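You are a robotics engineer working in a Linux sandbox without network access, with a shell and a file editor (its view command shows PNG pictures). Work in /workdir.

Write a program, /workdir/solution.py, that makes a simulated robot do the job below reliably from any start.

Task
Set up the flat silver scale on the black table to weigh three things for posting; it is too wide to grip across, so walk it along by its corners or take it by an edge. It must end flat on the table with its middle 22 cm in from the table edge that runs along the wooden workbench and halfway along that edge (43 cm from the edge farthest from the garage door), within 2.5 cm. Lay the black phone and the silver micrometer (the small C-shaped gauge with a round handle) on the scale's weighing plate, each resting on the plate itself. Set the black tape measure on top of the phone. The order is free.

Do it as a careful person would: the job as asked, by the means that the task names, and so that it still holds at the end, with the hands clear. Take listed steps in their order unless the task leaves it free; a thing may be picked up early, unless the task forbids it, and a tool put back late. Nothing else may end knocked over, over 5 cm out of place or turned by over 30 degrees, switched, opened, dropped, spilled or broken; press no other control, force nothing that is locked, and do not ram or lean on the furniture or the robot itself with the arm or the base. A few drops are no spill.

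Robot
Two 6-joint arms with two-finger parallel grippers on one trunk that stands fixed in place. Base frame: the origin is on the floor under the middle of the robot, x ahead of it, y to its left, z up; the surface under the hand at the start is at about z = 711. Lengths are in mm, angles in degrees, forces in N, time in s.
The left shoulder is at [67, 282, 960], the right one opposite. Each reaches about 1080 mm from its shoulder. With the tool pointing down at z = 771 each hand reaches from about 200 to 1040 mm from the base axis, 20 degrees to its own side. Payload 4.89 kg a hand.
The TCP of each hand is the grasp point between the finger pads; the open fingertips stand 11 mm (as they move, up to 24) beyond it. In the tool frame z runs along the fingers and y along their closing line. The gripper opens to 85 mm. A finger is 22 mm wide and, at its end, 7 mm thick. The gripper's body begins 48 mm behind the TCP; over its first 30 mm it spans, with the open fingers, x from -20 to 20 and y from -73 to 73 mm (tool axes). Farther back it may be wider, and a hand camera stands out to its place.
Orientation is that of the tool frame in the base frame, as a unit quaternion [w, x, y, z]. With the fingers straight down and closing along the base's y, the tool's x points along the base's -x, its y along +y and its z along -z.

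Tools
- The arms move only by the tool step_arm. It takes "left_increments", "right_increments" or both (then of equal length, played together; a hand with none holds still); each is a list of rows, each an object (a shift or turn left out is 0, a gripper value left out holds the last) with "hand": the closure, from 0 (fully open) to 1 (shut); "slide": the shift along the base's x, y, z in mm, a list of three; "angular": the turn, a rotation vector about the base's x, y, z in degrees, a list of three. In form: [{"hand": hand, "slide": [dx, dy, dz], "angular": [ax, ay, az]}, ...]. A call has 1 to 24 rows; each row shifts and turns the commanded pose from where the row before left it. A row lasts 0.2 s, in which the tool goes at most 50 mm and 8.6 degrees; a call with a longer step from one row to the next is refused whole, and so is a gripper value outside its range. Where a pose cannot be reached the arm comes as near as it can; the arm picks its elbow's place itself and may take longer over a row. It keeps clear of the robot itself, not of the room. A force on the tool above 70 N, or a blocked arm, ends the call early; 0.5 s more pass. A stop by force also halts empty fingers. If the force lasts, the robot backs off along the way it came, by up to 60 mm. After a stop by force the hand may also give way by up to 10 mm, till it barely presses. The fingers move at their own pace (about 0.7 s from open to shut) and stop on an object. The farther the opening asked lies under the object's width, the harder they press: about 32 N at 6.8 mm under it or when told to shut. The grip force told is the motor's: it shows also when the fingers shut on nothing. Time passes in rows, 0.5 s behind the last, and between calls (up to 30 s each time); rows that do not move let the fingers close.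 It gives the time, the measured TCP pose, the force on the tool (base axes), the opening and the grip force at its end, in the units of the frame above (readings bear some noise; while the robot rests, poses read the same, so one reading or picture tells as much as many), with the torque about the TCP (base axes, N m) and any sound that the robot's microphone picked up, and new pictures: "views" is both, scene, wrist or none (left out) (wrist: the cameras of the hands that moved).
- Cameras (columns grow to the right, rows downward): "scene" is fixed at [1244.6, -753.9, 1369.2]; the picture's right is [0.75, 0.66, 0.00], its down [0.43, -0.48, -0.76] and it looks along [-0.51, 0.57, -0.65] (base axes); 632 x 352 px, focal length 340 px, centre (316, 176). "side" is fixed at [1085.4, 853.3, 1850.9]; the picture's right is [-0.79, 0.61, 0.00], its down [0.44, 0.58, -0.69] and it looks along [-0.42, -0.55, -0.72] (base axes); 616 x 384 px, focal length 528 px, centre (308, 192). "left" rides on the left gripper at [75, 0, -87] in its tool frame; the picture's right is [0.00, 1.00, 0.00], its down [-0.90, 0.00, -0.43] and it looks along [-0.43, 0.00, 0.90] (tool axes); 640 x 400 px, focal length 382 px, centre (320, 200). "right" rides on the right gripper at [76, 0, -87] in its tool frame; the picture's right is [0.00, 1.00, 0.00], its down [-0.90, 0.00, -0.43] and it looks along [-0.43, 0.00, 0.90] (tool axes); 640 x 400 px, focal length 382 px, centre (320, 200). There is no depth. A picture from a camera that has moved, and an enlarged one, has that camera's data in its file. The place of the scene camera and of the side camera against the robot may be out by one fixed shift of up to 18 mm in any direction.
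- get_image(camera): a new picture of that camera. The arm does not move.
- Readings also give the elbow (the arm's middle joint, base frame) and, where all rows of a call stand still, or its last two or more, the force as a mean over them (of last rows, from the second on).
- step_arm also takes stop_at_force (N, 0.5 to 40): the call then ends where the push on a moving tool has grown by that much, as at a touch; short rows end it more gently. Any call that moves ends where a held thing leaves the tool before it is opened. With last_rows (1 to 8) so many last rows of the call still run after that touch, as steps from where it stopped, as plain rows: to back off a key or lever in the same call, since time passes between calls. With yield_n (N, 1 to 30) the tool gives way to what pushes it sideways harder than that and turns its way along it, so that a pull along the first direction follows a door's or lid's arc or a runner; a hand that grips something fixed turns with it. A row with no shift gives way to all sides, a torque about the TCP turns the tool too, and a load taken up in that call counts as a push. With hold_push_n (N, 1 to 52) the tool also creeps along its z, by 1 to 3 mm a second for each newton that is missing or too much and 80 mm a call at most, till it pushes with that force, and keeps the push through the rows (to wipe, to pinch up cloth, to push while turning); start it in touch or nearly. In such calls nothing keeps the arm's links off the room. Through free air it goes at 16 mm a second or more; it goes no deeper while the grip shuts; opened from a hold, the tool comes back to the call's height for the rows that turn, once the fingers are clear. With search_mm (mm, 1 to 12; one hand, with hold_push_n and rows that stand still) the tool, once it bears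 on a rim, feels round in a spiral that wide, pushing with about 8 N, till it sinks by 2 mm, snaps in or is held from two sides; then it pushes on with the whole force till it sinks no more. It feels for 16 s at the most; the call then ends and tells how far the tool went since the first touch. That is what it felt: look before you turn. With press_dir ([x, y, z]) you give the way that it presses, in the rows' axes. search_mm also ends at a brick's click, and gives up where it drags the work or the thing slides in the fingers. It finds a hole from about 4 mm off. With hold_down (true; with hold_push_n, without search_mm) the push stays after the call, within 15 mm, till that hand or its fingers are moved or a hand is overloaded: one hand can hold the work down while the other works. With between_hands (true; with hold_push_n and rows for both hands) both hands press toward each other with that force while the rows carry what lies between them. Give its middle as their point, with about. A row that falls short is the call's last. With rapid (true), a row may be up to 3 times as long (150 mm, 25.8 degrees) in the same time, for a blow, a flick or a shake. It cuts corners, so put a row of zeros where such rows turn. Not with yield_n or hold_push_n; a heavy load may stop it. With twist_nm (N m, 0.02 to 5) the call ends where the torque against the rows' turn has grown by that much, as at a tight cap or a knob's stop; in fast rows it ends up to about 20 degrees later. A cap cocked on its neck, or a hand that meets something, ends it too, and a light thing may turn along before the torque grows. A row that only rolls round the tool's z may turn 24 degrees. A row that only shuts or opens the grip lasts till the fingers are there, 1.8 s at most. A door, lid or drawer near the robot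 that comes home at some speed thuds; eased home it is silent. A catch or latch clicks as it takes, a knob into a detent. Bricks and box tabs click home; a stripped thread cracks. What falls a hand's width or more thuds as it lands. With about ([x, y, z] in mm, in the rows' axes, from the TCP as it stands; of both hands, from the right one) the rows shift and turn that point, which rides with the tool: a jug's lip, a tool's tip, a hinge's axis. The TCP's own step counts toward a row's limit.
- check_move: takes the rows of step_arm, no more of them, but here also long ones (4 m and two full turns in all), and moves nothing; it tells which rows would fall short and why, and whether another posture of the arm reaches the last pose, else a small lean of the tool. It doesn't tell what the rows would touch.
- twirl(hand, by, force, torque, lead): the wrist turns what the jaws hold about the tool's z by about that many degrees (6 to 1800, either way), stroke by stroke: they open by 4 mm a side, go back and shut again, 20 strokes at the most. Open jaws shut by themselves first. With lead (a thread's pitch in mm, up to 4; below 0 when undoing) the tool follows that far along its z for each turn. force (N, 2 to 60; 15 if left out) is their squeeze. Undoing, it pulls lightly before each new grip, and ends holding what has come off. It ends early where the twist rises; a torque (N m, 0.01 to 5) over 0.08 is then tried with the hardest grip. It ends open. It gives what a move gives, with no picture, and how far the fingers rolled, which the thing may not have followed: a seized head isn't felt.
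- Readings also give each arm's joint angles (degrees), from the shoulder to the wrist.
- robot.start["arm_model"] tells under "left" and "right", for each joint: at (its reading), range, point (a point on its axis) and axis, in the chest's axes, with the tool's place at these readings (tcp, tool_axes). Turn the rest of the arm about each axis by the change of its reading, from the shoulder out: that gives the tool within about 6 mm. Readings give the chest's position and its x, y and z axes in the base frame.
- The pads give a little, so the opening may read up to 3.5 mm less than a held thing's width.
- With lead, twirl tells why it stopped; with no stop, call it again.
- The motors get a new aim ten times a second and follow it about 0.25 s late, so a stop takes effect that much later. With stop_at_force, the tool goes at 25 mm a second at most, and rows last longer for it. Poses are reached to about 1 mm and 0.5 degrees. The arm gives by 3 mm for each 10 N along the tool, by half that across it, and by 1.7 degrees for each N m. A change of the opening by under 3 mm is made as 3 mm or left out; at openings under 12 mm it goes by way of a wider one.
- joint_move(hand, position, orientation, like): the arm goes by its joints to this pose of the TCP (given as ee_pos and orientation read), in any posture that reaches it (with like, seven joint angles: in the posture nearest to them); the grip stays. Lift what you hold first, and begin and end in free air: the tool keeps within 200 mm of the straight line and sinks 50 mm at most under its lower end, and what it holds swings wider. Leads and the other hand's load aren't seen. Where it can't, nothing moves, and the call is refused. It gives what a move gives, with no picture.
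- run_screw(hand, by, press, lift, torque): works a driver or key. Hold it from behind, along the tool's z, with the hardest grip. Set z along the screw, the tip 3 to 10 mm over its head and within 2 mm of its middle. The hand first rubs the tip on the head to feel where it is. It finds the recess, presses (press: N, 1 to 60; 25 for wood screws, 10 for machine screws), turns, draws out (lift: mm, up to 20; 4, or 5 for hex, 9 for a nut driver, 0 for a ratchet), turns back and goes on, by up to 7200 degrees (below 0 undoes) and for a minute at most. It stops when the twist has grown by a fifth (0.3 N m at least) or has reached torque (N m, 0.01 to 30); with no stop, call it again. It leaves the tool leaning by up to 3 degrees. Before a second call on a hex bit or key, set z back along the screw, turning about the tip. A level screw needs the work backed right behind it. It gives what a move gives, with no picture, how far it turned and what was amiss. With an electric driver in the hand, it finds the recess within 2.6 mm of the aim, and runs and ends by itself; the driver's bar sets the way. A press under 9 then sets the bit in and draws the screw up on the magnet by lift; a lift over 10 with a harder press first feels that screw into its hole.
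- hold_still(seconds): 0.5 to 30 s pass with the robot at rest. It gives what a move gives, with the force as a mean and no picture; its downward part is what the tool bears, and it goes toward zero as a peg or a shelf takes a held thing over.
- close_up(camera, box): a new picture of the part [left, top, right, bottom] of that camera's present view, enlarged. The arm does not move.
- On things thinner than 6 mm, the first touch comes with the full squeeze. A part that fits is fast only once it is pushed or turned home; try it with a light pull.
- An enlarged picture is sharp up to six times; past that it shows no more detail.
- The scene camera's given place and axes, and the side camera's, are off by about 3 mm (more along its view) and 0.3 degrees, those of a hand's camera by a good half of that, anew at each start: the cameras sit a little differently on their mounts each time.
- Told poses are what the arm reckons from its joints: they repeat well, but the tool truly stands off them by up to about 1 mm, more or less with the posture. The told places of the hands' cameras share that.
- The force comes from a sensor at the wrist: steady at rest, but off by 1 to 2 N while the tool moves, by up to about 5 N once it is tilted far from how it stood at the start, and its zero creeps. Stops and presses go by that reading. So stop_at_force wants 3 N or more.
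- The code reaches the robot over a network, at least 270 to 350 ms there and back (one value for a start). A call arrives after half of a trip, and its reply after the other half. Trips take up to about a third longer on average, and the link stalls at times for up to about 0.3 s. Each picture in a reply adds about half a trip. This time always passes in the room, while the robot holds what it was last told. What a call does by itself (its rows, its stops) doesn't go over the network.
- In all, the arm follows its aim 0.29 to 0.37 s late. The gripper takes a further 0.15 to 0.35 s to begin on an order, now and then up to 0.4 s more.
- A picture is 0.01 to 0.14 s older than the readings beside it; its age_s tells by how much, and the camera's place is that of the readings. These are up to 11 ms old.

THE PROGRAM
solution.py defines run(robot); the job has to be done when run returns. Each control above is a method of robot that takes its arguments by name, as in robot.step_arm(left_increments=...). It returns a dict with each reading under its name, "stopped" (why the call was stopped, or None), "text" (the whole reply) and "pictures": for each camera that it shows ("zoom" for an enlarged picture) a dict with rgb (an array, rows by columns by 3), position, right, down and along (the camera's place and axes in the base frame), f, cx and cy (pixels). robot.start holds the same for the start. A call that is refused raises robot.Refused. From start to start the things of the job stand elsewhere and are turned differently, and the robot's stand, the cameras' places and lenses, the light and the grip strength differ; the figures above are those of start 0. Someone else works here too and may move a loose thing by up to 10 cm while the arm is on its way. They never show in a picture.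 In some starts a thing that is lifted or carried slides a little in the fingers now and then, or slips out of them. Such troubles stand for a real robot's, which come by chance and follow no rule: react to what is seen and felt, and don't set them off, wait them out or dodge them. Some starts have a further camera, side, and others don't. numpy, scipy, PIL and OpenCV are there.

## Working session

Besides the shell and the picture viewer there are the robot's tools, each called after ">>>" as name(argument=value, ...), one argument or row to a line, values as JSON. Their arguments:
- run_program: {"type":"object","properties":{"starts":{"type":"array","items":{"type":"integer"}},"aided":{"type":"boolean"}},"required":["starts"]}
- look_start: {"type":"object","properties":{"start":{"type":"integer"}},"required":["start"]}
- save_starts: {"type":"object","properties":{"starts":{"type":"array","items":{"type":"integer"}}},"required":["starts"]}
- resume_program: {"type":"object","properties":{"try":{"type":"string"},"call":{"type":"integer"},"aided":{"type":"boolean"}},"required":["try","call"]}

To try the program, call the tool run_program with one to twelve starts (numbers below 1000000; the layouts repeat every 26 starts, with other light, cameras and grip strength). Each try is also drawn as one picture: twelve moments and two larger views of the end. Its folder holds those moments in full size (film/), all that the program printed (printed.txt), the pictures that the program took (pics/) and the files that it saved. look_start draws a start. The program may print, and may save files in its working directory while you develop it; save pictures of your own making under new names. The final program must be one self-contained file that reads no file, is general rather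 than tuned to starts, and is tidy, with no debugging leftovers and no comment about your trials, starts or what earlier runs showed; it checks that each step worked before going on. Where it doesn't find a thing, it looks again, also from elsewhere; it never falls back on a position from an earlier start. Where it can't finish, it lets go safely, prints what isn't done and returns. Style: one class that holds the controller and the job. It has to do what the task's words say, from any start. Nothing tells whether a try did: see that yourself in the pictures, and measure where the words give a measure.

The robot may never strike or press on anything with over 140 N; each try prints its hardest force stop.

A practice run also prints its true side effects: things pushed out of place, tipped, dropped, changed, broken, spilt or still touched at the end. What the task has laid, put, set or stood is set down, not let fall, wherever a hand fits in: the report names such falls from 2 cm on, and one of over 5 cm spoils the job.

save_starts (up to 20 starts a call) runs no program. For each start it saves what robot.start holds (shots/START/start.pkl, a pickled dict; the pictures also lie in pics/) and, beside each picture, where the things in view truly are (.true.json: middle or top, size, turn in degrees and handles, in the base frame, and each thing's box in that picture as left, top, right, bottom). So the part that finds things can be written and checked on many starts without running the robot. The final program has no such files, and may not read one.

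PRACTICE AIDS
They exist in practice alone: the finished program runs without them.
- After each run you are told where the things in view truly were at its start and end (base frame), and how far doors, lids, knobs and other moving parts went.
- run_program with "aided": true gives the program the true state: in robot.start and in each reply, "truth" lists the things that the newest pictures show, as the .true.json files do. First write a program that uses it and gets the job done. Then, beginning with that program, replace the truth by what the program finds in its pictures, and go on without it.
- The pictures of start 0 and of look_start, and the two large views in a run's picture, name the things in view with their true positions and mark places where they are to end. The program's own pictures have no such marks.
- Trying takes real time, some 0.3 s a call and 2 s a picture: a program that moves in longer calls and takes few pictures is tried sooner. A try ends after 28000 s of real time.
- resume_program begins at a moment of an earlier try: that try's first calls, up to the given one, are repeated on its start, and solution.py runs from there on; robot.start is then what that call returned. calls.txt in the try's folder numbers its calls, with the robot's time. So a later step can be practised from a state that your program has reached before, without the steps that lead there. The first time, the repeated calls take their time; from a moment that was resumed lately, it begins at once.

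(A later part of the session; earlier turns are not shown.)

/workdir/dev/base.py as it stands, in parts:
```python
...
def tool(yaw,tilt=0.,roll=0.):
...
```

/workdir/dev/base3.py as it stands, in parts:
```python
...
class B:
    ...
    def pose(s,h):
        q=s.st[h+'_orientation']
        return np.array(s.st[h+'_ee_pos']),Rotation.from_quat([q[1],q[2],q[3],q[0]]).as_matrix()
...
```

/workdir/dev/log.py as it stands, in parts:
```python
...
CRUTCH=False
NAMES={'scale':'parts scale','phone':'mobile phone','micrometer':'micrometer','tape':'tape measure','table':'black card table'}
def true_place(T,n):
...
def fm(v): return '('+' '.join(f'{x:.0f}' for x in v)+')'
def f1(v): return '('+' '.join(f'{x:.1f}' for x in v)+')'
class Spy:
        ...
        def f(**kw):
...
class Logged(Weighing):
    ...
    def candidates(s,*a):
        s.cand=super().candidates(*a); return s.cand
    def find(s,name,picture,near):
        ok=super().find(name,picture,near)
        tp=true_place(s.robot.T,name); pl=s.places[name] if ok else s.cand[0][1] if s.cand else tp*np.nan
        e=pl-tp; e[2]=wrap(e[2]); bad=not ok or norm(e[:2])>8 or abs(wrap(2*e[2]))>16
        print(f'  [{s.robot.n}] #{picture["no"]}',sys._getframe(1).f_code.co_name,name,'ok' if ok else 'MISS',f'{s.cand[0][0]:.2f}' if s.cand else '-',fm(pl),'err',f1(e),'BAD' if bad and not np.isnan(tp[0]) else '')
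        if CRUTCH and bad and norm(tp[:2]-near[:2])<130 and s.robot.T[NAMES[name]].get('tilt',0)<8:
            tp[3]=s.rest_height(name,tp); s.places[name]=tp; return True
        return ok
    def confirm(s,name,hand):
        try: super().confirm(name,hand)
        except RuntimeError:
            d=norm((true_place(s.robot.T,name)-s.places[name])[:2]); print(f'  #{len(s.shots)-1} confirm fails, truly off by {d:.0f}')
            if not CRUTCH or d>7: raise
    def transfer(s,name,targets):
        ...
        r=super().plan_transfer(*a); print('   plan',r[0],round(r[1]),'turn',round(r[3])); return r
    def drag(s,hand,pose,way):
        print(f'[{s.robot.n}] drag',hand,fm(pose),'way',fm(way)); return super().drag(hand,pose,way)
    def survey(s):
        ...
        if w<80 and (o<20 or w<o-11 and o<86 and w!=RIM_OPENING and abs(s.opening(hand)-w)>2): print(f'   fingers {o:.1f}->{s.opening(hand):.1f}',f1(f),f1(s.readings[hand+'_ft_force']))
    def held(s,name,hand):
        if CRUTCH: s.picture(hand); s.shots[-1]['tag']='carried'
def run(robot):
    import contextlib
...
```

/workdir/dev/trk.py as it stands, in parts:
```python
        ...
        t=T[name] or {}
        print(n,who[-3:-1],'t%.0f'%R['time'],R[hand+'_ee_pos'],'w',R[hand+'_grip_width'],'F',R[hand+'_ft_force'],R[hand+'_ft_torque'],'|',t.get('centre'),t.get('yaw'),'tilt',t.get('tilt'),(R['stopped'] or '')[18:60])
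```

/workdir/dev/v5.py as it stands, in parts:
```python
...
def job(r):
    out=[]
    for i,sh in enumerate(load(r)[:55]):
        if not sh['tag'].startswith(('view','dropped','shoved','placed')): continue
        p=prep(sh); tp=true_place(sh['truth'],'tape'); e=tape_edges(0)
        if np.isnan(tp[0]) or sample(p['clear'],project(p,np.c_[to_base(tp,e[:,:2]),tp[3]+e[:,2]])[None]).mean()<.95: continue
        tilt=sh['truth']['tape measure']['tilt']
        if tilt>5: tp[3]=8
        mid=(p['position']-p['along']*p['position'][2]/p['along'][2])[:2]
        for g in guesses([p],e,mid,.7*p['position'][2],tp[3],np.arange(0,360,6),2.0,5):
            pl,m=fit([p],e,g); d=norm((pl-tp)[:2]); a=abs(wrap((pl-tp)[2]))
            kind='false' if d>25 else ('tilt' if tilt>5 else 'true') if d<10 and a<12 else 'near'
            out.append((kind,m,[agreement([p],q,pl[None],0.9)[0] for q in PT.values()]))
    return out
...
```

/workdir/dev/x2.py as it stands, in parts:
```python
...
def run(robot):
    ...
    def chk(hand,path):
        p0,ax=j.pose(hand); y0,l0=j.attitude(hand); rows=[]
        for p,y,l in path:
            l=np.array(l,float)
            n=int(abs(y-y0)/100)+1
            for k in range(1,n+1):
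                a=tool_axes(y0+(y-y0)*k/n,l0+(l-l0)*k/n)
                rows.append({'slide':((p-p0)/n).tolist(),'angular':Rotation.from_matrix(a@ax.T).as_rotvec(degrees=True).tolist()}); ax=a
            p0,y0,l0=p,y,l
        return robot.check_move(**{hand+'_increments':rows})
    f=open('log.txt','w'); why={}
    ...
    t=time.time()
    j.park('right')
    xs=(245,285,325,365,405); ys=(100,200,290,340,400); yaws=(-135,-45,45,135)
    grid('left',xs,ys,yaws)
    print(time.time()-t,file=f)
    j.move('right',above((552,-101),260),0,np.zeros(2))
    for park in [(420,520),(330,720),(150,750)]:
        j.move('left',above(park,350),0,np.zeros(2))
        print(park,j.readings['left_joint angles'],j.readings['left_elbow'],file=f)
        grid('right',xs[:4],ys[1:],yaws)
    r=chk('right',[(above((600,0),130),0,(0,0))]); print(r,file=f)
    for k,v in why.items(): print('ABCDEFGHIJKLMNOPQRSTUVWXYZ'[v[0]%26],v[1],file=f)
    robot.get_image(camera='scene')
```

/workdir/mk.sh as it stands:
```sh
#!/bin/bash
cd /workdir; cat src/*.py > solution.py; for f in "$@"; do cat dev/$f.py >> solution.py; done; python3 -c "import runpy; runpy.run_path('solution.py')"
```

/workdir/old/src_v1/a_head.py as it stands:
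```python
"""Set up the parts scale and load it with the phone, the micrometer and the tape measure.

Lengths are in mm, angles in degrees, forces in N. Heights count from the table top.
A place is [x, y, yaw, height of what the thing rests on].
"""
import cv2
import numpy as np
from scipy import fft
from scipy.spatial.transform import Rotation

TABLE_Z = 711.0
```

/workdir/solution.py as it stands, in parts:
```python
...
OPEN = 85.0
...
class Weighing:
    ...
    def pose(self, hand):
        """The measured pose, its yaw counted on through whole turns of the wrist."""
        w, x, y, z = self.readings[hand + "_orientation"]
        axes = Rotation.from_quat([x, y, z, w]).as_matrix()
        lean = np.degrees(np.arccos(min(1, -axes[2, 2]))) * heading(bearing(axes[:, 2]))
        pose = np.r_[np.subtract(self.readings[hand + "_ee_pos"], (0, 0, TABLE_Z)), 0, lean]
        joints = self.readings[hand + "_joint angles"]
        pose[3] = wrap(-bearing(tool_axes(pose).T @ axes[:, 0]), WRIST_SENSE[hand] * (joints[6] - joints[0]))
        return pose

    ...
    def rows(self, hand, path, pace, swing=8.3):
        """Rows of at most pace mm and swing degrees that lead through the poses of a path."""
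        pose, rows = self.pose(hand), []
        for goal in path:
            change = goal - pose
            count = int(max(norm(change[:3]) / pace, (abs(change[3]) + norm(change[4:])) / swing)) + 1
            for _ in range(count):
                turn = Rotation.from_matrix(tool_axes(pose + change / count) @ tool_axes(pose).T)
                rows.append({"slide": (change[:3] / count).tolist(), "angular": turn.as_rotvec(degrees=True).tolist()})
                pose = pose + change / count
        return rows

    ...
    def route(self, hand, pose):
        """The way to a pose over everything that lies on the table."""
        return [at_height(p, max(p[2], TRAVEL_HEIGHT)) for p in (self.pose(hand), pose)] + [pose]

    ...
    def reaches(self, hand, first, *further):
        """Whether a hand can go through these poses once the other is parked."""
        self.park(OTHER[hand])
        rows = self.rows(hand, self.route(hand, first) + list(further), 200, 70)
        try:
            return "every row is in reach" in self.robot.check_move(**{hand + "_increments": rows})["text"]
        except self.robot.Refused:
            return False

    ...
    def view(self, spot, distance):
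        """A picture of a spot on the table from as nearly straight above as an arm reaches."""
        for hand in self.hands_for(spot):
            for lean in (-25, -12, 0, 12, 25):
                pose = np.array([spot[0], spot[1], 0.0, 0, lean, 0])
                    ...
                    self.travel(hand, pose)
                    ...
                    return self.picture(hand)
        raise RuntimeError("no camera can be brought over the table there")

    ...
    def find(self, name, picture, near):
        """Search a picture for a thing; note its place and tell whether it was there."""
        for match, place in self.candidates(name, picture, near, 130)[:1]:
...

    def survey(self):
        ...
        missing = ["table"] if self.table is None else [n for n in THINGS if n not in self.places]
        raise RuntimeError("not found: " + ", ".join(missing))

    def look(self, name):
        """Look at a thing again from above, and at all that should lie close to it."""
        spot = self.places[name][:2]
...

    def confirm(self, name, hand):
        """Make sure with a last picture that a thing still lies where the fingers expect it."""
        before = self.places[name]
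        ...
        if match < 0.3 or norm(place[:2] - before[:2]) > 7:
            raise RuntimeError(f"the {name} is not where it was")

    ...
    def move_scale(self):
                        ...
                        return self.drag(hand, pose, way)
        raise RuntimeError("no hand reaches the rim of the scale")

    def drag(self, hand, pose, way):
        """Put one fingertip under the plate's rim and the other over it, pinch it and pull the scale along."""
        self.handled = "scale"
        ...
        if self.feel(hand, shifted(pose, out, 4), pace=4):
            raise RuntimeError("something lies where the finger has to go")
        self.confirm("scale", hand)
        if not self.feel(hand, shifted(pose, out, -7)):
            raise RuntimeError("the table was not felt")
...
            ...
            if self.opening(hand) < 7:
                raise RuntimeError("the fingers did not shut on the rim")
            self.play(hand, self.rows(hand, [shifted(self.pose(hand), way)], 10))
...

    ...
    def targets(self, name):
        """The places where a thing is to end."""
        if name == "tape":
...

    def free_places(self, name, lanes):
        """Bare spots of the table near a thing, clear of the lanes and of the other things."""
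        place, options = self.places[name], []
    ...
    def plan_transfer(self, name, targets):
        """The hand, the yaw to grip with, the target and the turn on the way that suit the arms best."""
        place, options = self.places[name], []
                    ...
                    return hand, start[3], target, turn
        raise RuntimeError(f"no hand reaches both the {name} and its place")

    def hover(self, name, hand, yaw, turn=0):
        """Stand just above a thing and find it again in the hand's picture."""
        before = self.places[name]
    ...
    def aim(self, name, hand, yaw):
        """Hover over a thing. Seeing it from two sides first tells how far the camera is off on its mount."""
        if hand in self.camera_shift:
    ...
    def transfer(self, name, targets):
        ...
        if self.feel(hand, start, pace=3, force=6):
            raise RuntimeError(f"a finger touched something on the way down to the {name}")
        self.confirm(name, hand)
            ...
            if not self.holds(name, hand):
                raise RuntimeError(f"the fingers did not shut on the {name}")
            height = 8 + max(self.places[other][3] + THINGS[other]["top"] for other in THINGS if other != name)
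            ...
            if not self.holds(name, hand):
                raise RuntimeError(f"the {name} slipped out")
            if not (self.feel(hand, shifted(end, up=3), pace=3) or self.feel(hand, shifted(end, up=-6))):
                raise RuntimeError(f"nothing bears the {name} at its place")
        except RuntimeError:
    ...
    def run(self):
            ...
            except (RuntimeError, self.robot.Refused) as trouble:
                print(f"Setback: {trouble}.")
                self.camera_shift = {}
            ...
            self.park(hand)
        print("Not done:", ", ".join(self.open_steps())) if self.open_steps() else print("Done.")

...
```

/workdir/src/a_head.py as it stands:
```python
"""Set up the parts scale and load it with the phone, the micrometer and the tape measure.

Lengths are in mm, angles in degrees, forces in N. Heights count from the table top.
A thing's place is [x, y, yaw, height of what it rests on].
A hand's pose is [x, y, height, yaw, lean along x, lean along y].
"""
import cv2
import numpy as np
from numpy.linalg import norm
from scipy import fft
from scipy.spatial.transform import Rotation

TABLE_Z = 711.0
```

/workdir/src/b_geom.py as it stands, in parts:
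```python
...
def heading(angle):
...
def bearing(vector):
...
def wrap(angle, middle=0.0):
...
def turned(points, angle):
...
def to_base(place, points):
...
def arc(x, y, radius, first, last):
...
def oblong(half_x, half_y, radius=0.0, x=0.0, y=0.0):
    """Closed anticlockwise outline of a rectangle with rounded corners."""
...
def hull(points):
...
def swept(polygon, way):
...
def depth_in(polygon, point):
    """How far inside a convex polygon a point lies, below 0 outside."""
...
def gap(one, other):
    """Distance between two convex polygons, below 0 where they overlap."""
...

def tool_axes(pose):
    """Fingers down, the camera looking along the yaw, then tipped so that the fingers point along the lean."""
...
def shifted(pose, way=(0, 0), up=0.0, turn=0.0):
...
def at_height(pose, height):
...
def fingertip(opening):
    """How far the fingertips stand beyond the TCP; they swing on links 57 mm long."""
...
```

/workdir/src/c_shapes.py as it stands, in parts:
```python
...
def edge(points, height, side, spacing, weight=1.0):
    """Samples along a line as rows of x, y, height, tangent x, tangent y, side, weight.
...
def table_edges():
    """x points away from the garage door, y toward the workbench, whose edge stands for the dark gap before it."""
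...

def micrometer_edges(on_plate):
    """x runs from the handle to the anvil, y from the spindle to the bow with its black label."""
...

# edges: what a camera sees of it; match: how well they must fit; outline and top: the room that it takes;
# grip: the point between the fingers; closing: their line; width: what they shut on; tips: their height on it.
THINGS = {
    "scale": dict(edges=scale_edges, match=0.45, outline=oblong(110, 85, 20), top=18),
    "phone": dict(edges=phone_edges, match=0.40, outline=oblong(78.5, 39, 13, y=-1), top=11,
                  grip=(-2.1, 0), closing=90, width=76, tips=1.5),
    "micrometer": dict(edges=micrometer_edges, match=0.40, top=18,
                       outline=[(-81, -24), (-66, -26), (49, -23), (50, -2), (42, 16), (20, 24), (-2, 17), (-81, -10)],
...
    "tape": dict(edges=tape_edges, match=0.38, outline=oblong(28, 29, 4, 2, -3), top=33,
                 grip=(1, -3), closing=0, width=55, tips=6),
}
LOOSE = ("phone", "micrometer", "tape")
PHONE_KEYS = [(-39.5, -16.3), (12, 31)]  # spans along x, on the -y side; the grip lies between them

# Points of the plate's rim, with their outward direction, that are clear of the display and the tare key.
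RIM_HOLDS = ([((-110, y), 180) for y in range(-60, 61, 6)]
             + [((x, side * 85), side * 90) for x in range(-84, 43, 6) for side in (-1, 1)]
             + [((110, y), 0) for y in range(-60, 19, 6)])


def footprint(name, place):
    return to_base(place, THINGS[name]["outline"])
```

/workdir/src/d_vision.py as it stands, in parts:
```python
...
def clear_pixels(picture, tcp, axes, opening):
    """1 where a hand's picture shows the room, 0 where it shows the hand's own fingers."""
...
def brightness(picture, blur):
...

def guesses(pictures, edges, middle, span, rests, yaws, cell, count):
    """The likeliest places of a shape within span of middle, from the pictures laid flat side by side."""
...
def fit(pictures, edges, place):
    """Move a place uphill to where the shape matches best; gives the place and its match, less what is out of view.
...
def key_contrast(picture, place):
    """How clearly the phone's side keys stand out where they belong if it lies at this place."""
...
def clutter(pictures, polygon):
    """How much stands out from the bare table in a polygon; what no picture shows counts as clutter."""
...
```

```bash
cd /workdir; cp -r src old/src_v2; python3 - <<'E'
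s=open('src/b_geom.py').read()
s=s.replace('''def tool_axes(pose):''','''def parting(one, other):
    """The bearing in which one polygon comes free of another soonest, and how far it has to go."""
    angles = np.arange(0, 360, 5)
    distances = (other @ heading(angles)).max(0) - (one @ heading(angles)).min(0)
    return angles[distances.argmin()], distances.min()


def tool_axes(pose):''')
open('src/b_geom.py','w').write(s)
s=open('src/c_shapes.py').read()
old=s[s.index('# edges: what a camera'):]
s=s.replace(old,'''# edges: what a camera sees of it; match: how well they must fit; outline and top: the room that it takes;
# middle: its centre of mass; grip: the point between the fingers; closing: their line; width: what they shut on;
# tips: their height on it.
THINGS = {
    "scale": dict(edges=scale_edges, match=0.47, outline=oblong(110, 85, 20), top=18, middle=(0, 0)),
    "phone": dict(edges=phone_edges, match=0.43, outline=oblong(78.5, 39, 13, y=-1), top=11, middle=(0, 0),
                  grip=(-2.1, 0), closing=90, width=76, tips=1.5),
    "micrometer": dict(edges=micrometer_edges, match=0.39, top=18, middle=(-4, -12),
                       outline=[(-81, -24), (-66, -26), (49, -23), (50, -2), (42, 16), (20, 24), (-2, 17), (-81, -10)],
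                       grip=(19.8, 4.5), closing=0, width=59, tips=2.3),
    "tape": dict(edges=tape_edges, match=0.37, outline=oblong(28, 29, 4, 2, -3), top=33, middle=(0, 0),
                 grip=(1, -3), closing=0, width=55, tips=6),
}
LOOSE = ("phone", "micrometer", "tape")
PHONE_KEYS = [(-39.5, -16.3), (12, 31)]  # spans along x, on the -y side; the grip lies between them
WEIGHING_AREA = oblong(92, 85, 10, x=-18)

# Points of the plate's rim, with their outward direction, that are clear of the display and the tare key.
RIM_HOLDS = ([((-110, y), 180) for y in range(-60, 61, 6)]
             + [((x, side * 85), side * 90) for x in range(-84, 43, 6) for side in (-1, 1)]
             + [((110, y), 0) for y in range(-60, 19, 6)])


def footprint(name, place):
    return to_base(place, THINGS[name]["outline"])


def top(name, place):
    return place[3] + THINGS[name]["top"]


def wide_opening(name):
    return min(OPEN, THINGS[name]["width"] + 12)


def finger_room(name, place, height):
    """The room that the open fingers take around a thing, at a height over what it rests on."""
    thing = THINGS[name]
    reach = wide_opening(name) / 2 + 8 + max(height - thing["tips"], 0) / 3
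    return to_base(place, turned(oblong(reach, 12), thing["closing"]) + thing["grip"])


def grip_pose(name, place, yaw):
    """The pose that grips a thing lying at place, turned whichever way is nearer to yaw."""
    thing = THINGS[name]
    return np.r_[to_base(place, thing["grip"]), place[3] + thing["tips"] + fingertip(thing["width"]),
                 yaw + wrap(2 * (place[2] + thing["closing"] + 90 - yaw)) / 2, 0, 0]
''')
open('src/c_shapes.py','w').write(s)
s=open('src/a_head.py').read()
s=s.replace('TABLE_Z = 711.0\n','TABLE_Z = 711.0\nOPEN = 85.0\n')
open('src/a_head.py','w').write(s)
E
cat > src/f_job.py <<'E'


# ------------------------------------------------------------------ the job

TRAVEL_HEIGHT = 130
PARKED = {"left": np.array([420.0, 520, 350, 0, 0, 0]), "right": np.array([420.0, -420, 350, 0, 0, 0])}
OTHER = {"left": "right", "right": "left"}
WRIST_SENSE = {"left": 1, "right": -1}
SURVEYS = [[(380, 220), (660, 220), (960, 200), (800, -60), (560, -80)],
           [(420, 320), (700, 320), (1050, 300), (1000, 60), (700, 60), (400, 60), (450, -180), (750, -180)]]
TABLE_OUTLINE = oblong(430, 430, 80)
GOAL = (0, 430 - 220)  # from the middle of the table
ON_PLATE = {"phone": [(-18, -33, 0), (-18, -33, 180)], "micrometer": [(-33, 43, 180), (-3, 45, 0)]}
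RIM_LEAN = 35
RIM_OPENING = 30
MOST_STEPS = 30


class Weighing:
    def __init__(self, robot):
        self.robot = robot
        self.readings = robot.start
        self.camera_shift = {}
        self.overview = []
        self.table = None
        self.places = {}
        self.unseen = set(THINGS)
        self.handled = "scale"
        self.tried_holds = []
        self.missed_grips = 0

    # -------------------------------------------------------------- controller

    def pose(self, hand):
        """The measured pose, its yaw counted on through whole turns of the wrist."""
        w, x, y, z = self.readings[hand + "_orientation"]
        axes = Rotation.from_quat([x, y, z, w]).as_matrix()
        lean = np.degrees(np.arccos(min(1, -axes[2, 2]))) * heading(bearing(axes[:, 2]))
        pose = np.r_[np.subtract(self.readings[hand + "_ee_pos"], (0, 0, TABLE_Z)), 0, lean]
        joints = self.readings[hand + "_joint angles"]
        pose[3] = wrap(-bearing(tool_axes(pose).T @ axes[:, 0]), WRIST_SENSE[hand] * (joints[6] - joints[0]))
        return pose

    def opening(self, hand):
        return self.readings[hand + "_grip_width"]

    def rows(self, hand, path, pace, swing=8.3):
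        """Rows of at most pace mm and swing degrees that lead through the poses of a path."""
        pose, rows = self.pose(hand), []
        for goal in path:
            change = goal - pose
            count = int(max(norm(change[:3]) / pace, (abs(change[3]) + norm(change[4:])) / swing)) + 1
            for _ in range(count):
                turn = Rotation.from_matrix(tool_axes(pose + change / count) @ tool_axes(pose).T)
                rows.append({"slide": (change[:3] / count).tolist(), "angular": turn.as_rotvec(degrees=True).tolist()})
                pose = pose + change / count
        return rows

    def play(self, hand, rows, **options):
        """Send rows; gives the reason if they were stopped."""
        for k in range(0, len(rows), 24):
            self.readings = self.robot.step_arm(**{hand + "_increments": rows[k:k + 24]}, **options)
            if self.readings["stopped"]:
                break
        return self.readings["stopped"]

    def move(self, hand, *path, pace=45):
        """Straight moves that have to arrive."""
        stopped = self.play(hand, self.rows(hand, path, pace))
        miss = self.pose(hand) - path[-1]
        if stopped or norm(miss[:3]) > 6 or norm(miss[3:]) > 4:
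            raise RuntimeError(stopped or f"the {hand} hand fell short")

    def feel(self, hand, pose, pace=1, force=5):
        """A slow move that ends at a touch; tells whether there was one."""
        return bool(self.play(hand, self.rows(hand, [pose], pace), stop_at_force=force))

    def shift(self, hand, way=(0, 0), up=0, pace=10, **options):
        self.play(hand, self.rows(hand, [shifted(self.pose(hand), way, up)], pace), **options)

    def set_opening(self, hand, width):
        self.play(hand, [{"hand": float(np.clip(1 - width / OPEN, 0, 1))}, {}])

    def route(self, hand, pose):
        """The way to a pose over everything that lies on the table."""
        return [at_height(p, max(p[2], TRAVEL_HEIGHT)) for p in (self.pose(hand), pose)] + [pose]

    def park(self, hand):
        if norm(self.pose(hand) - PARKED[hand]) > 10:
            self.move(hand, *self.route(hand, PARKED[hand]))

    def reaches(self, hand, first, *further):
        """Whether a hand can go through these poses once the other is parked."""
        self.park(OTHER[hand])
        rows = self.rows(hand, self.route(hand, first) + list(further), 200, 70)
        try:
            return "every row is in reach" in self.robot.check_move(**{hand + "_increments": rows})["text"]
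        except self.robot.Refused:
            return False

    def travel(self, hand, pose, opening):
        self.park(OTHER[hand])
        *over, last = self.route(hand, pose)
        if norm(self.pose(hand)[:2] - pose[:2]) < 15 and norm(self.pose(hand)[3:] - pose[3:]) < 10:
            over = []
        self.move(hand, *over, last)
        if abs(self.opening(hand) - opening) > 3:
            self.set_opening(hand, opening)

    @staticmethod
    def hands_for(spot):
        return ("left", "right") if spot[1] > 100 else ("right", "left")

    def take_on(self, pose, *ways):
        """A hand, and this pose or its half turn, from which it reaches all these shifts; None if there is none."""
        for hand in self.hands_for(pose + np.r_[ways[-1], 0, 0, 0, 0]):
            for yaw in sorted(wrap(pose[3] + np.array([0, 180])), key=abs):
                start = shifted(pose, turn=yaw - pose[3])
                path = [shifted(start, way) for way in ways]
                if self.reaches(hand, *path, at_height(path[-1], TRAVEL_HEIGHT)):
                    return hand, start
        return None

    # -------------------------------------------------------------- looking

    def picture(self, hand):
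        self.play(hand, [{}])
        picture = dict(self.robot.get_image(camera=hand)["pictures"][hand], slopes={})
        pose = self.pose(hand)
        picture["position"] = np.subtract(picture["position"], (0, 0, TABLE_Z))
        picture["clear"] = clear_pixels(picture, pose[:3], tool_axes(pose), self.opening(hand))
        picture["position"] += tool_axes(pose) @ self.camera_shift.get(hand, np.zeros(3))
        picture["smooth"] = brightness(picture, 1.6)
        return picture

    def view(self, spot, distance=330):
        """A picture of a spot on the table from as nearly straight above as an arm reaches."""
        for hand in self.hands_for(spot):
            for lean in (-25, -12, 0, 12, 25):
                pose = np.array([spot[0], spot[1], 0.0, 0, lean, 0])
                pose[:3] -= tool_axes(pose) @ (distance * np.array([-0.43, 0, 0.9]) + [75, 0, -87])
                if self.reaches(hand, pose, shifted(pose, (20, 0))):
                    self.travel(hand, pose, OPEN)
                    return self.picture(hand)
        raise RuntimeError("no camera can be brought over the table there")

    def supports(self, name):
        """What a thing may rest on, the highest first."""
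        below = {"scale": [], "phone": ["scale"]}.get(name, ["phone", "scale"])
        return [other for other in below if other in self.places]

    def level(self, name, spot):
        """The height of what would bear a thing at a spot."""
        under = (other for other in self.supports(name) if depth_in(footprint(other, self.places[other]), spot) > 0)
        return next((top(other, self.places[other]) for other in under), 0)

    def settled(self, name, place):
        return np.r_[place[:3], self.level(name, to_base(place, THINGS[name]["middle"]))]

    def candidates(self, name, picture, middle, span):
        """Where a thing may lie within span of middle, as (match, place)."""
        searches = [(middle, span, 0)]
        searches += [(self.places[other], 130, top(other, self.places[other])) for other in self.supports(name)
                     if np.abs(self.places[other][:2] - middle[:2]).max() < span + 100]
        found = []
        for centre, reach, height in searches:
            edges = THINGS[name]["edges"](height > 0)
            yaws = np.arange(0, 180 if name == "phone" else 360, 6 if name == "tape" else 3)
            for guess in guesses([picture], edges, centre, reach, height, yaws, 2.0, 4):
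                for flip in (0, 180) if name == "scale" else (0,):
                    place, match = fit([picture], edges, guess + [0, 0, flip, 0])
                    borne = any(self.level(name, corner) == height for corner in footprint(name, place))
                    if borne and depth_in(to_base(self.table, TABLE_OUTLINE), place) > 0:
                        found.append((match, self.settled(name, place)))
        return found

    def find(self, name, picture, near, strictness=1.0):
        """Search a picture for a thing; note its place and tell whether it was there."""
        match, place = max(self.candidates(name, picture, near, 130), key=lambda f: f[0], default=(0, None))
        if match < strictness * THINGS[name]["match"]:
            self.unseen.add(name)
            return False
        if name == "phone":
            place = max(place, place + [0, 0, 180, 0], key=lambda p: key_contrast(picture, p))
        self.places[name] = place
        self.unseen.discard(name)
        return True

    def find_table(self):
        edges = table_edges()
        starts = guesses(self.overview, edges, np.mean(SURVEYS[0], 0), 400, 0, np.arange(-15, 16), 5.0, 2)
        table, match = max((fit(self.overview, edges, start) for start in starts), key=lambda f: f[1])
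        if match > 0.35:
            self.table = table

    def survey(self):
        """Search the table for what is unseen and check each find from close by, from more places if need be."""
        self.overview = []
        for spots in SURVEYS:
            pictures = [self.view(spot, 420) for spot in spots]
            self.overview += pictures
            if self.table is None:
                self.find_table()
            for name in [name for name in THINGS if name in self.unseen and self.table is not None]:
                found = [f for picture, spot in zip(pictures, spots) for f in self.candidates(name, picture, spot, 320)]
                for _, place in sorted(found, key=lambda f: -f[0])[:3]:
                    if self.find(name, self.view(place), place):
                        break
            if not self.unseen:
                return
        for name in self.unseen & set(self.places):  # a thing that leans on another matches less well
            self.find(name, self.view(self.places[name]), self.places[name], 0.7)

    def look(self, name):
        """Look at a thing again from above, and at all that should lie close to it."""
        if name in self.places:
            spot = self.places[name][:2]
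            picture = self.view(spot)
            for other in THINGS:
                if other in self.places and norm(self.places[other][:2] - spot) < 120:
                    self.find(other, picture, self.places[other])
        if self.unseen:
            self.survey()
        if len(self.places) < len(THINGS) or name in self.unseen:
            raise RuntimeError("not found: " + ", ".join(sorted(self.unseen)))

    def confirm(self, name, hand):
        """Make sure with a last picture that a thing still lies where the fingers expect it."""
        before = self.places[name]
        place, match = fit([self.picture(hand)], THINGS[name]["edges"](before[3] > 0), before)
        if match < 0.25 or norm(place[:2] - before[:2]) > 7:
            raise RuntimeError(f"the {name} is not where it was")

    # -------------------------------------------------------------- the scale

    def goal(self):
        return to_base(self.table, GOAL)

    def drags(self, way):
        """Holds on the rim by which the scale slides straight along a way, as (pose, areas swept), the best first."""
        place, options = self.places["scale"], []
        for point, outward in RIM_HOLDS:
            hold = np.r_[to_base(place, point), place[2] + outward]
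            ahead, aside = turned(hold[:2] - place[:2], -bearing(way))
            low = swept(to_base(hold, oblong(28, 15, x=28)), way)
            high = swept(to_base(hold, oblong(60, 30, x=60)), way)
            body = swept(footprint("scale", place), way)
            lanes = {name: [body, high if name == "tape" else low] for name in LOOSE}
            pose = np.r_[hold[:2] + 4 * heading(hold[2]), 32, hold[2] + 90, -RIM_LEAN * heading(hold[2])]
            cost = abs(aside) + (30 + norm(way)) * (ahead < 0) + 20 * len(self.in_lanes(lanes))
            cost += 40 * sum(norm(pose[:2] - tried) < 20 for tried in self.tried_holds)
            options.append((cost, pose, lanes))
        return [option[1:] for option in sorted(options, key=lambda o: o[0])]

    def in_lanes(self, lanes):
        return [name for name in reversed(LOOSE)
                if min(gap(lane, footprint(name, self.places[name])) for lane in lanes[name]) < 8]

    def move_scale(self):
        way = self.goal() - self.places["scale"][:2]
        for pose, lanes in self.drags(way)[:20]:
            out = -15 * pose[4:] / RIM_LEAN
            plan = self.take_on(pose, 1.5 * out, (0, 0), way, way + 1.5 * out)
            if plan is None:
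                continue
            for name in self.in_lanes(lanes):
                return self.transfer(name, self.free_places(name, lanes[name]))
            return self.drag(*plan, out, way)
        raise RuntimeError("no hand reaches the rim of the scale")

    def drag(self, hand, pose, out, way):
        """Put one fingertip under the plate's rim and the other over it, pinch it and pull the scale along."""
        self.handled = "scale"
        self.tried_holds.append(pose[:2])
        self.travel(hand, shifted(pose, out, 60), RIM_OPENING)
        if self.feel(hand, shifted(pose, out, 4), pace=4):
            raise RuntimeError("something lies where the finger has to go")
        self.confirm("scale", hand)
        if not self.feel(hand, shifted(pose, out, -7)):
            raise RuntimeError("the table was not felt")
        pose = at_height(pose, self.pose(hand)[2] + 2.4)
        try:
            self.move(hand, shifted(pose, out), pose, pace=3)
            self.set_opening(hand, 0)
            if self.opening(hand) < 7:
                raise RuntimeError("the fingers did not shut on the rim")
            self.shift(hand, way)
        finally:
            self.places["scale"][:2] += self.pose(hand)[:2] - pose[:2]
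            self.set_opening(hand, RIM_OPENING)
            self.shift(hand, 1.4 * out, 1, pace=6)

    # -------------------------------------------------------------- making room

    def clearances(self, name, place):
        """For each thing that stands higher than a thing's underside at a place: the gaps to it and to its fingers."""
        gaps = {}
        for other, there in self.places.items():
            rise, outline = top(other, there) - place[3], footprint(other, there)
            if other != name and rise > 1:
                gaps[other] = gap(footprint(name, place), outline), gap(finger_room(name, place, rise), outline)
        return gaps

    def in_the_way(self, name, place, margin=2):
        """The things that leave no room to grip a thing at a place, the highest first."""
        near = [other for other, gaps in self.clearances(name, place).items() if min(gaps) < margin]
        return sorted(near, key=lambda other: -top(other, self.places[other]))

    def bareness_cost(self, area):
        on_table = min(depth_in(to_base(self.table, TABLE_OUTLINE), corner) for corner in area) > 0
        return 2000 * clutter(self.overview, area) if on_table else np.inf

    def free_places(self, name, lanes):
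        """Bare spots of the table near a thing, clear of the lanes and of the other things."""
        place, options = self.places[name], []
        taken = lanes + [footprint(other, self.places[other]) for other in THINGS]
        room = hull([corner + 20 * heading(a) for corner in THINGS[name]["outline"] for a in range(0, 360, 45)])
        for distance, angle, turn in product(range(60, 301, 30), range(0, 360, 15), (0, 45, -45, 90)):
            target = np.r_[place[:2] + distance * heading(angle), place[2] + turn, 0]
            area = to_base(target, room)
            if all(gap(area, lane) > 10 for lane in taken):
                options.append((distance + abs(turn) + self.bareness_cost(area), target))
        return [target for _, target in sorted(options, key=lambda o: o[0])[:4]]

    def push_off(self, name, other):
        """Push a thing off another that it may lean on, with the shut fingertips just over that one."""
        outline = edge(np.r_[footprint(name, self.places[name]), footprint(name, self.places[name])[:1]], 0, 0, 3)[:, :2]
        angle, overlap = parting(outline, footprint(other, self.places[other]))
        along, across = turned(outline, -angle).T
        spot = turned([along.min() - 14, across[along < along.min() + max(overlap, 0) / 2 + 6].mean()], angle)
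        pose = np.r_[spot, top(other, self.places[other]) + fingertip(0), angle + 90, 0, 0]
        way = (max(overlap, 0) + 20) * heading(angle)
        hand, pose = self.touch_down(pose, way)
        self.shift(hand, up=2.5)
        self.shift(hand, way, pace=4, stop_at_force=15)
        self.shift(hand, up=40)

    def draw(self, name):
        """Lay the shut fingertips on a thing and draw it to where there is room to grip it."""
        place, options = self.places[name], []
        least = {other: min(gaps[0], 3) - 1 for other, gaps in self.clearances(name, place).items()}
        for angle in range(0, 360, 15):
            for distance in range(20, 91, 10):
                there = place + np.r_[distance * heading(angle), 0, 0]
                if any(gaps[0] < least[other] for other, gaps in self.clearances(name, there).items()):
                    break
                if self.settled(name, there)[3] == place[3] and not self.in_the_way(name, there, 12):
                    cost = 0 if place[3] else self.bareness_cost(finger_room(name, there, 20))
                    options.append((distance + cost, (distance + 4) * heading(angle)))
        if not options:
            raise RuntimeError(f"there is no room to grip the {name}")
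        _, way = min(options, key=lambda o: o[0])
        pose = grip_pose(name, place, 0)
        pose[:3] = *to_base(place, THINGS[name]["middle"]), top(name, place) + fingertip(0) - 6
        hand, pose = self.touch_down(pose, way)
        self.play(hand, [{}] * 3 + self.rows(hand, [shifted(self.pose(hand), way)], 4), hold_push_n=8)
        self.shift(hand, up=40)

    def touch_down(self, pose, way):
        """Bring shut fingers down on what lies at a pose, with a hand that can go a way from there."""
        plan = self.take_on(pose, (0, 0), way)
        if plan is None:
            raise RuntimeError("no hand reaches there")
        hand, pose = plan
        self.travel(hand, shifted(pose, up=45), 0)
        self.feel(hand, shifted(pose, up=-2), pace=2, force=4)
        return plan

    def make_room(self, name, targets):
        """Do one thing about whatever hinders a thing's transfer; tells whether anything did."""
        place = self.places[name]
        near = self.in_the_way(name, place)
        above = [other for other in near if self.places[other][3] > place[3] and self.level(other, place) > place[3]
                 and name in self.supports(other) and self.places[other][3] == top(name, place)]
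        touching = [other for other in near if self.clearances(name, place)[other][0] < 4]
        blocking = min((self.in_the_way(name, target) for target in targets), key=len)
        if above or blocking:
            other = (above or blocking)[0]
            self.transfer(other, self.free_places(other, [footprint(name, target) for target in targets]))
        elif touching:
            self.push_off(name, touching[0])
            self.look(name)
            gaps = self.clearances(name, self.places[name])
            if self.in_the_way(name, self.places[name]) and min(g[0] for g in gaps.values()) > -3:
                self.draw(name)
        elif near or self.missed_grips % 3 == 2:
            self.missed_grips = 0
            self.draw(name)
        else:
            return False
        return True

    # -------------------------------------------------------------- the loose things

    def targets(self, name):
        """The places where a thing is to end."""
        if name == "tape":
            phone, yaw = self.places["phone"], self.places["tape"][2]
            return [np.r_[phone[:2], yaw + turn, top("phone", phone)] for turn in (0, 90, -90)]
        scale = self.places["scale"]
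        return [np.r_[to_base(scale, (x, y)), scale[2] + yaw, top("scale", scale)] for x, y, yaw in ON_PLATE[name]]

    def plan_transfer(self, name, targets):
        """The hand, the yaw to grip with, the target and the turn on the way that suit the arms best."""
        place, options = self.places[name], []
        for (rank, target), near in product(enumerate(targets), (-180, 0, 180)):
            start = grip_pose(name, place, near)
            turn = wrap(target[2] - place[2])
            camera = start[:2] - 100 * heading(start[3])
            cost = abs(turn) + abs(start[3]) / 2 + norm(camera - self.goal()) + 10 * rank
            if not self.in_the_way(name, target):
                options.append((cost, start, grip_pose(name, target, start[3] + turn), target, turn))
        for hand, (_, start, end, target, turn) in product(self.hands_for(place), sorted(options, key=lambda o: o[0])):
            path = [shifted(pose, up=up, turn=spare) for pose in (start, end)
                    for up, spare in [(60, 6), (-6, -6), (60, 0)]]
            if self.reaches(hand, *path):
                return hand, start[3], target, turn
        raise RuntimeError(f"no hand reaches both the {name} and its place")

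    def hover(self, name, hand, yaw, turn=0):
        """Stand just above a thing and find it again in the hand's picture."""
        before = self.places[name]
        pose = at_height(grip_pose(name, before, yaw), top(name, before) + 42)
        self.travel(hand, shifted(pose, turn=turn), OPEN)
        found = self.find(name, self.picture(hand), before, 0.8)
        change = self.places[name] - before
        if not found or norm(change[:2]) > 12 or abs(wrap(2 * change[2])) > 16:
            raise RuntimeError(f"the {name} is not where it was")
        return self.places[name], tool_axes(self.pose(hand))

    def aim(self, name, hand, yaw):
        """Hover over a thing. Seeing it from two sides first tells how far the camera is off on its mount."""
        if hand in self.camera_shift:
            return self.hover(name, hand, yaw)[0]
        pose = shifted(grip_pose(name, self.places[name], yaw), up=50)
        turns = (t for t in (180, -180, 140, -140) if self.reaches(hand, pose, shifted(pose, turn=1.03 * t)))
        first, first_axes = self.hover(name, hand, yaw, next(turns, 0))
        place, axes = self.hover(name, hand, yaw)
        shift = np.r_[np.linalg.lstsq((axes - first_axes)[:2, :2] + 1e-3, (first - place)[:2], None)[0], 0]
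        if norm(shift) < 7:
            self.camera_shift[hand] = shift
            place[:2] += (axes @ shift)[:2]
        return place

    def holds(self, name, hand):
        return abs(self.opening(hand) - THINGS[name]["width"]) < 5

    def grip(self, name, hand, yaw):
        """Shut the fingers on a thing; gives their pose."""
        self.missed_grips += 1
        place = self.aim(name, hand, yaw)
        pose = grip_pose(name, place, yaw)
        self.travel(hand, at_height(pose, top(name, place) + 28), wide_opening(name))
        if self.feel(hand, pose, pace=3, force=6):
            raise RuntimeError(f"a finger touched something on the way down to the {name}")
        self.confirm(name, hand)
        self.set_opening(hand, THINGS[name]["width"] - 10)
        return pose

    def carry(self, name, hand, start, target, turn):
        """Carry a held thing, just high enough to clear all on its way, and lower it till it is borne."""
        place, end = self.places[name], grip_pose(name, target, start[3] + turn)
        if not self.holds(name, hand):
            raise RuntimeError(f"the fingers did not shut on the {name}")
        self.missed_grips = 0
        lane = swept(np.array(arc(*start[:2], 60 if name == "tape" else 115, 0, 360)), end[:2] - start[:2])
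        height = 11 + max(top(other, there) for other, there in self.places.items()
                          if other == "scale" or other != name and gap(lane, footprint(other, there)) < 0)
        self.move(hand, shifted(start, up=height - place[3]), pace=10)
        self.move(hand, shifted(end, up=height - target[3]), pace=20)
        if not self.holds(name, hand):
            raise RuntimeError(f"the {name} slipped out")
        if not (self.feel(hand, shifted(end, up=3), pace=3) or self.feel(hand, shifted(end, up=-6))):
            raise RuntimeError(f"nothing bears the {name} at its place")

    def transfer(self, name, targets):
        self.handled = name
        if not targets:
            raise RuntimeError(f"there is no free place for the {name}")
        if self.make_room(name, targets):
            return
        hand, yaw, target, turn = self.plan_transfer(name, targets)
        start = self.grip(name, hand, yaw)
        try:
            self.carry(name, hand, start, target, turn)
        except (RuntimeError, self.robot.Refused):
            if self.holds(name, hand):
                self.feel(hand, at_height(self.pose(hand), start[2] - self.places[name][3] - 3), pace=2)
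            raise
        finally:
            self.set_opening(hand, wide_opening(name))
            self.shift(hand, up=40)
            self.places[name][:2] += self.pose(hand)[:2] - start[:2]

    # -------------------------------------------------------------- the whole job

    def is_done(self, name):
        if self.unseen & {name, "scale"} or len(self.places) < len(THINGS):
            return False
        place, scale, phone = (self.places[n] for n in (name, "scale", "phone"))
        if name == "scale":
            loaded = any(self.places[other][3] > 0 for other in LOOSE)
            return norm(place[:2] - self.goal()) < (17 if loaded else 11)
        if name == "tape":
            return place[3] == top("phone", phone) and depth_in(footprint("phone", phone), place) > 25
        within = min(depth_in(to_base(scale, WEIGHING_AREA), corner) for corner in footprint(name, place)) > 0
        apart = name == "phone" or gap(footprint(name, place), footprint("phone", phone)) > 2
        return place[3] == top("scale", scale) and within and apart

    def open_steps(self):
        return [name for name in THINGS if not self.is_done(name)]

    def work_on(self, name):
        if name == "scale":
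            self.move_scale()
        else:
            self.transfer(name, self.targets(name))

    def run(self):
        """Look at what was handled last, then go on with the first open step, until there is none."""
        for step in reversed(range(MOST_STEPS)):
            try:
                self.look(self.handled)
                if not self.open_steps() or step == 0:
                    break
                self.work_on(self.open_steps()[0])
            except (RuntimeError, self.robot.Refused) as trouble:
                print("Setback:", trouble)
                self.camera_shift = {}
        for hand in PARKED:
            self.play(hand, self.rows(hand, self.route(hand, PARKED[hand]), 45))
        print("Not done: " + ", ".join(self.open_steps()) if self.open_steps() else "Done.")


def run(robot):
    Weighing(robot).run()
E
sed -i 's/^import cv2$/from itertools import product\n\nimport cv2/' src/a_head.py; ./mk.sh
```

```text
(no output)
```

```bash
cd /workdir; python3 - <<'E'
s=open('src/f_job.py').read()
def rep(a,b,n=1):
    global s
    assert s.count(a)>=1,a
    s=s.replace(a,b)
rep('''        above = [other for other in near if self.places[other][3] > place[3] and self.level(other, place) > place[3]
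                 and name in self.supports(other) and self.places[other][3] == top(name, place)]
''','''        above = [other for other in near if name in self.supports(other) and self.places[other][3] == top(name, place)]
''')
rep("self.missed_grips % 3 == 2","self.missed_grips >= 2")
rep('''    def find(self, name, picture, near, strictness=1.0):
        """Search a picture for a thing; note its place and tell whether it was there."""
        match, place = max(self.candidates(name, picture, near, 130), key=lambda f: f[0], default=(0, None))
        if match < strictness * THINGS[name]["match"]:
''','''    def find(self, name, picture, near, expected_within=9):
        """Search a picture for a thing, note its place and tell whether it was there; less match will do if expected."""
        match, place = max(self.candidates(name, picture, near, 130), key=lambda f: f[0], default=(0, near))
        if match < THINGS[name]["match"] * (0.72 if norm(place[:2] - near[:2]) < expected_within else 1):
''')
rep("if self.find(name, self.view(place), place):","if self.find(name, self.view(place), place, 0):")
rep("self.places[name], 0.7)","self.places[name], 130)")
rep("before, 0.8)","before)")
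rep('60 if name == "tape" else 115','45 if name == "tape" else 115')
rep('''        outline = edge(np.r_[footprint(name, self.places[name]), footprint(name, self.places[name])[:1]], 0, 0, 3)[:, :2]
''','''        corners = footprint(name, self.places[name])
        outline = edge(np.r_[corners, corners[:1]], 0, 0, 3)[:, :2]
''')
rep('''            raise RuntimeError("not found: "''','''            self.vain_searches += 1
            raise RuntimeError("not found: "''')
rep("        self.missed_grips = 0\n\n    # ---","        self.missed_grips = 0\n        self.vain_searches = 0\n\n    # ---")
rep('''                self.camera_shift = {}
        for hand in PARKED:''','''                self.camera_shift = {}
                if self.vain_searches == 3:
                    break
        for hand in PARKED:''')
open('src/f_job.py','w').write(s)
s=open('dev/log.py').read()
rep('''        s.cand=super().candidates(*a); return s.cand
    def find(s,name,picture,near):
        ok=super().find(name,picture,near)''','''        s.cand=sorted(super().candidates(*a),key=lambda f:-f[0]); return s.cand
    def find(s,name,picture,near,*a):
        ok=super().find(name,picture,near,*a)''')
a=s.index("        if CRUTCH and bad"); b=s.index("        return ok")
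s=s[:a]+s[b:]
rep("            if not CRUTCH or d>7: raise","            raise")
rep("def drag(s,hand,pose,way):","def drag(s,hand,pose,out,way):"); rep("super().drag(hand,pose,way)","super().drag(hand,pose,out,way)")
rep('''    def held(s,name,hand):
        if CRUTCH: s.picture(hand); s.shots[-1]['tag']='carried'
''','''    def state(s,n):
        t=s.robot.T.get(NAMES[n])
        if not t: return ''
        tp=true_place(s.robot.T,n); return f'{n} {fm(tp)} tilt {t.get("tilt")} gap {gap(footprint(n,tp),footprint("scale",true_place(s.robot.T,"scale"))):.0f}'
    def push_off(s,n,o):
        print(f'[{s.robot.n}] PUSH',s.state(n),'off',o); super().push_off(n,o)
    def draw(s,n):
        print(f'[{s.robot.n}] DRAW',s.state(n)); super().draw(n)
''')
rep("f'{s.cand[0][0]:.2f}' if s.cand else '-',fm(pl),'err',f1(e),'BAD' if bad and not np.isnan(tp[0]) else '')",
    "f'{s.cand[0][0]:.2f}' if s.cand else '-',fm(pl),'err',f1(e),'BAD' if bad and not np.isnan(tp[0]) else '',f'tilt {tl}' if (tl:=s.robot.T.get(NAMES[name],{}).get('tilt',0))>4 else '')")
open('dev/log.py','w').write(s)
E
cat > dev/x5.py <<'E'

# injected drops near the rim
MOST_STEPS=50
class Inject(Logged):
    left={'phone':2,'micrometer':2,'tape':2}
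    def carry(s,n,hand,start,target,turn):
        s.job=(n,target,turn,start) if target[3]>0 and s.places[n][3]==0 and s.left[n] else None
        try: super().carry(n,hand,start,target,turn)
        finally: s.job=None
    job=None; rng=None
    def move(s,hand,*path,pace=45):
        if not s.job or pace!=20: return super().move(hand,*path,pace=pace)
        if s.rng is None: s.rng=np.random.default_rng(int(abs(s.robot.start['right_ee_pos'][1])*10)+int(s.robot.start['pictures']['left']['rgb'].sum()))
        n,target,turn,start=s.job; s.left[n]-=1; place=s.places[n]; rows=s.rows(hand,path,pace)
        ov=s.rng.uniform(-15,{'phone':45,'micrometer':55,'tape':50}[n])
        for k in range(len(rows)):
            p=place+(k+1)/len(rows)*np.r_[(target-place)[:2],turn,0]
            if gap(footprint(n,p),footprint('scale',s.places['scale']))<-ov: break
        rows=rows[:k+1]
        if len(rows)>24: s.play(hand,rows[:-24]); rows=rows[-24:]
        rows[-1]['hand']=1-wide_opening(n)/OPEN
        s.play(hand,rows+[] ); s.job=None
        raise RuntimeError(f'INJECTED {n} {ov:.0f}')
Logged=Inject
E
cat > ev.sh <<'E'
#!/bin/bash
# digest of the logs of a batch
for d in /workdir/runs/$1_*; do echo "== $(basename $d)"; python3 - $d/log.txt <<'PY'
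import sys,re
for l in open(sys.argv[1]):
    l=l.rstrip()
    if 'MOVED' in l:
        m=re.search(r'MOVED (\w+) .* hand (\d+)',l)
        if m.group(1)=='scale' and "'drag'" not in l: print(l[:130])
        continue
    if re.search(r' ok ',l) and 'BAD' not in l: continue
    if l.startswith('   plan') or l.startswith('   fingers') or l.endswith('survey') and l.startswith('[0]'): continue
    if re.match(r'\[\d+\] transfer',l): print(l.split()[2][:5]+(' aside' if l.endswith(' 0)') else ''),end='; '); continue
    if 'STOP' in l and 'left the tool' in l: continue
    l=re.sub(r'Setback: stopped in (row \d+).*left the tool.*',r'SLIP \1',l)
    print(l[:130])
PY
done
E
./mk.sh log x5
```

```text
(no output)
```

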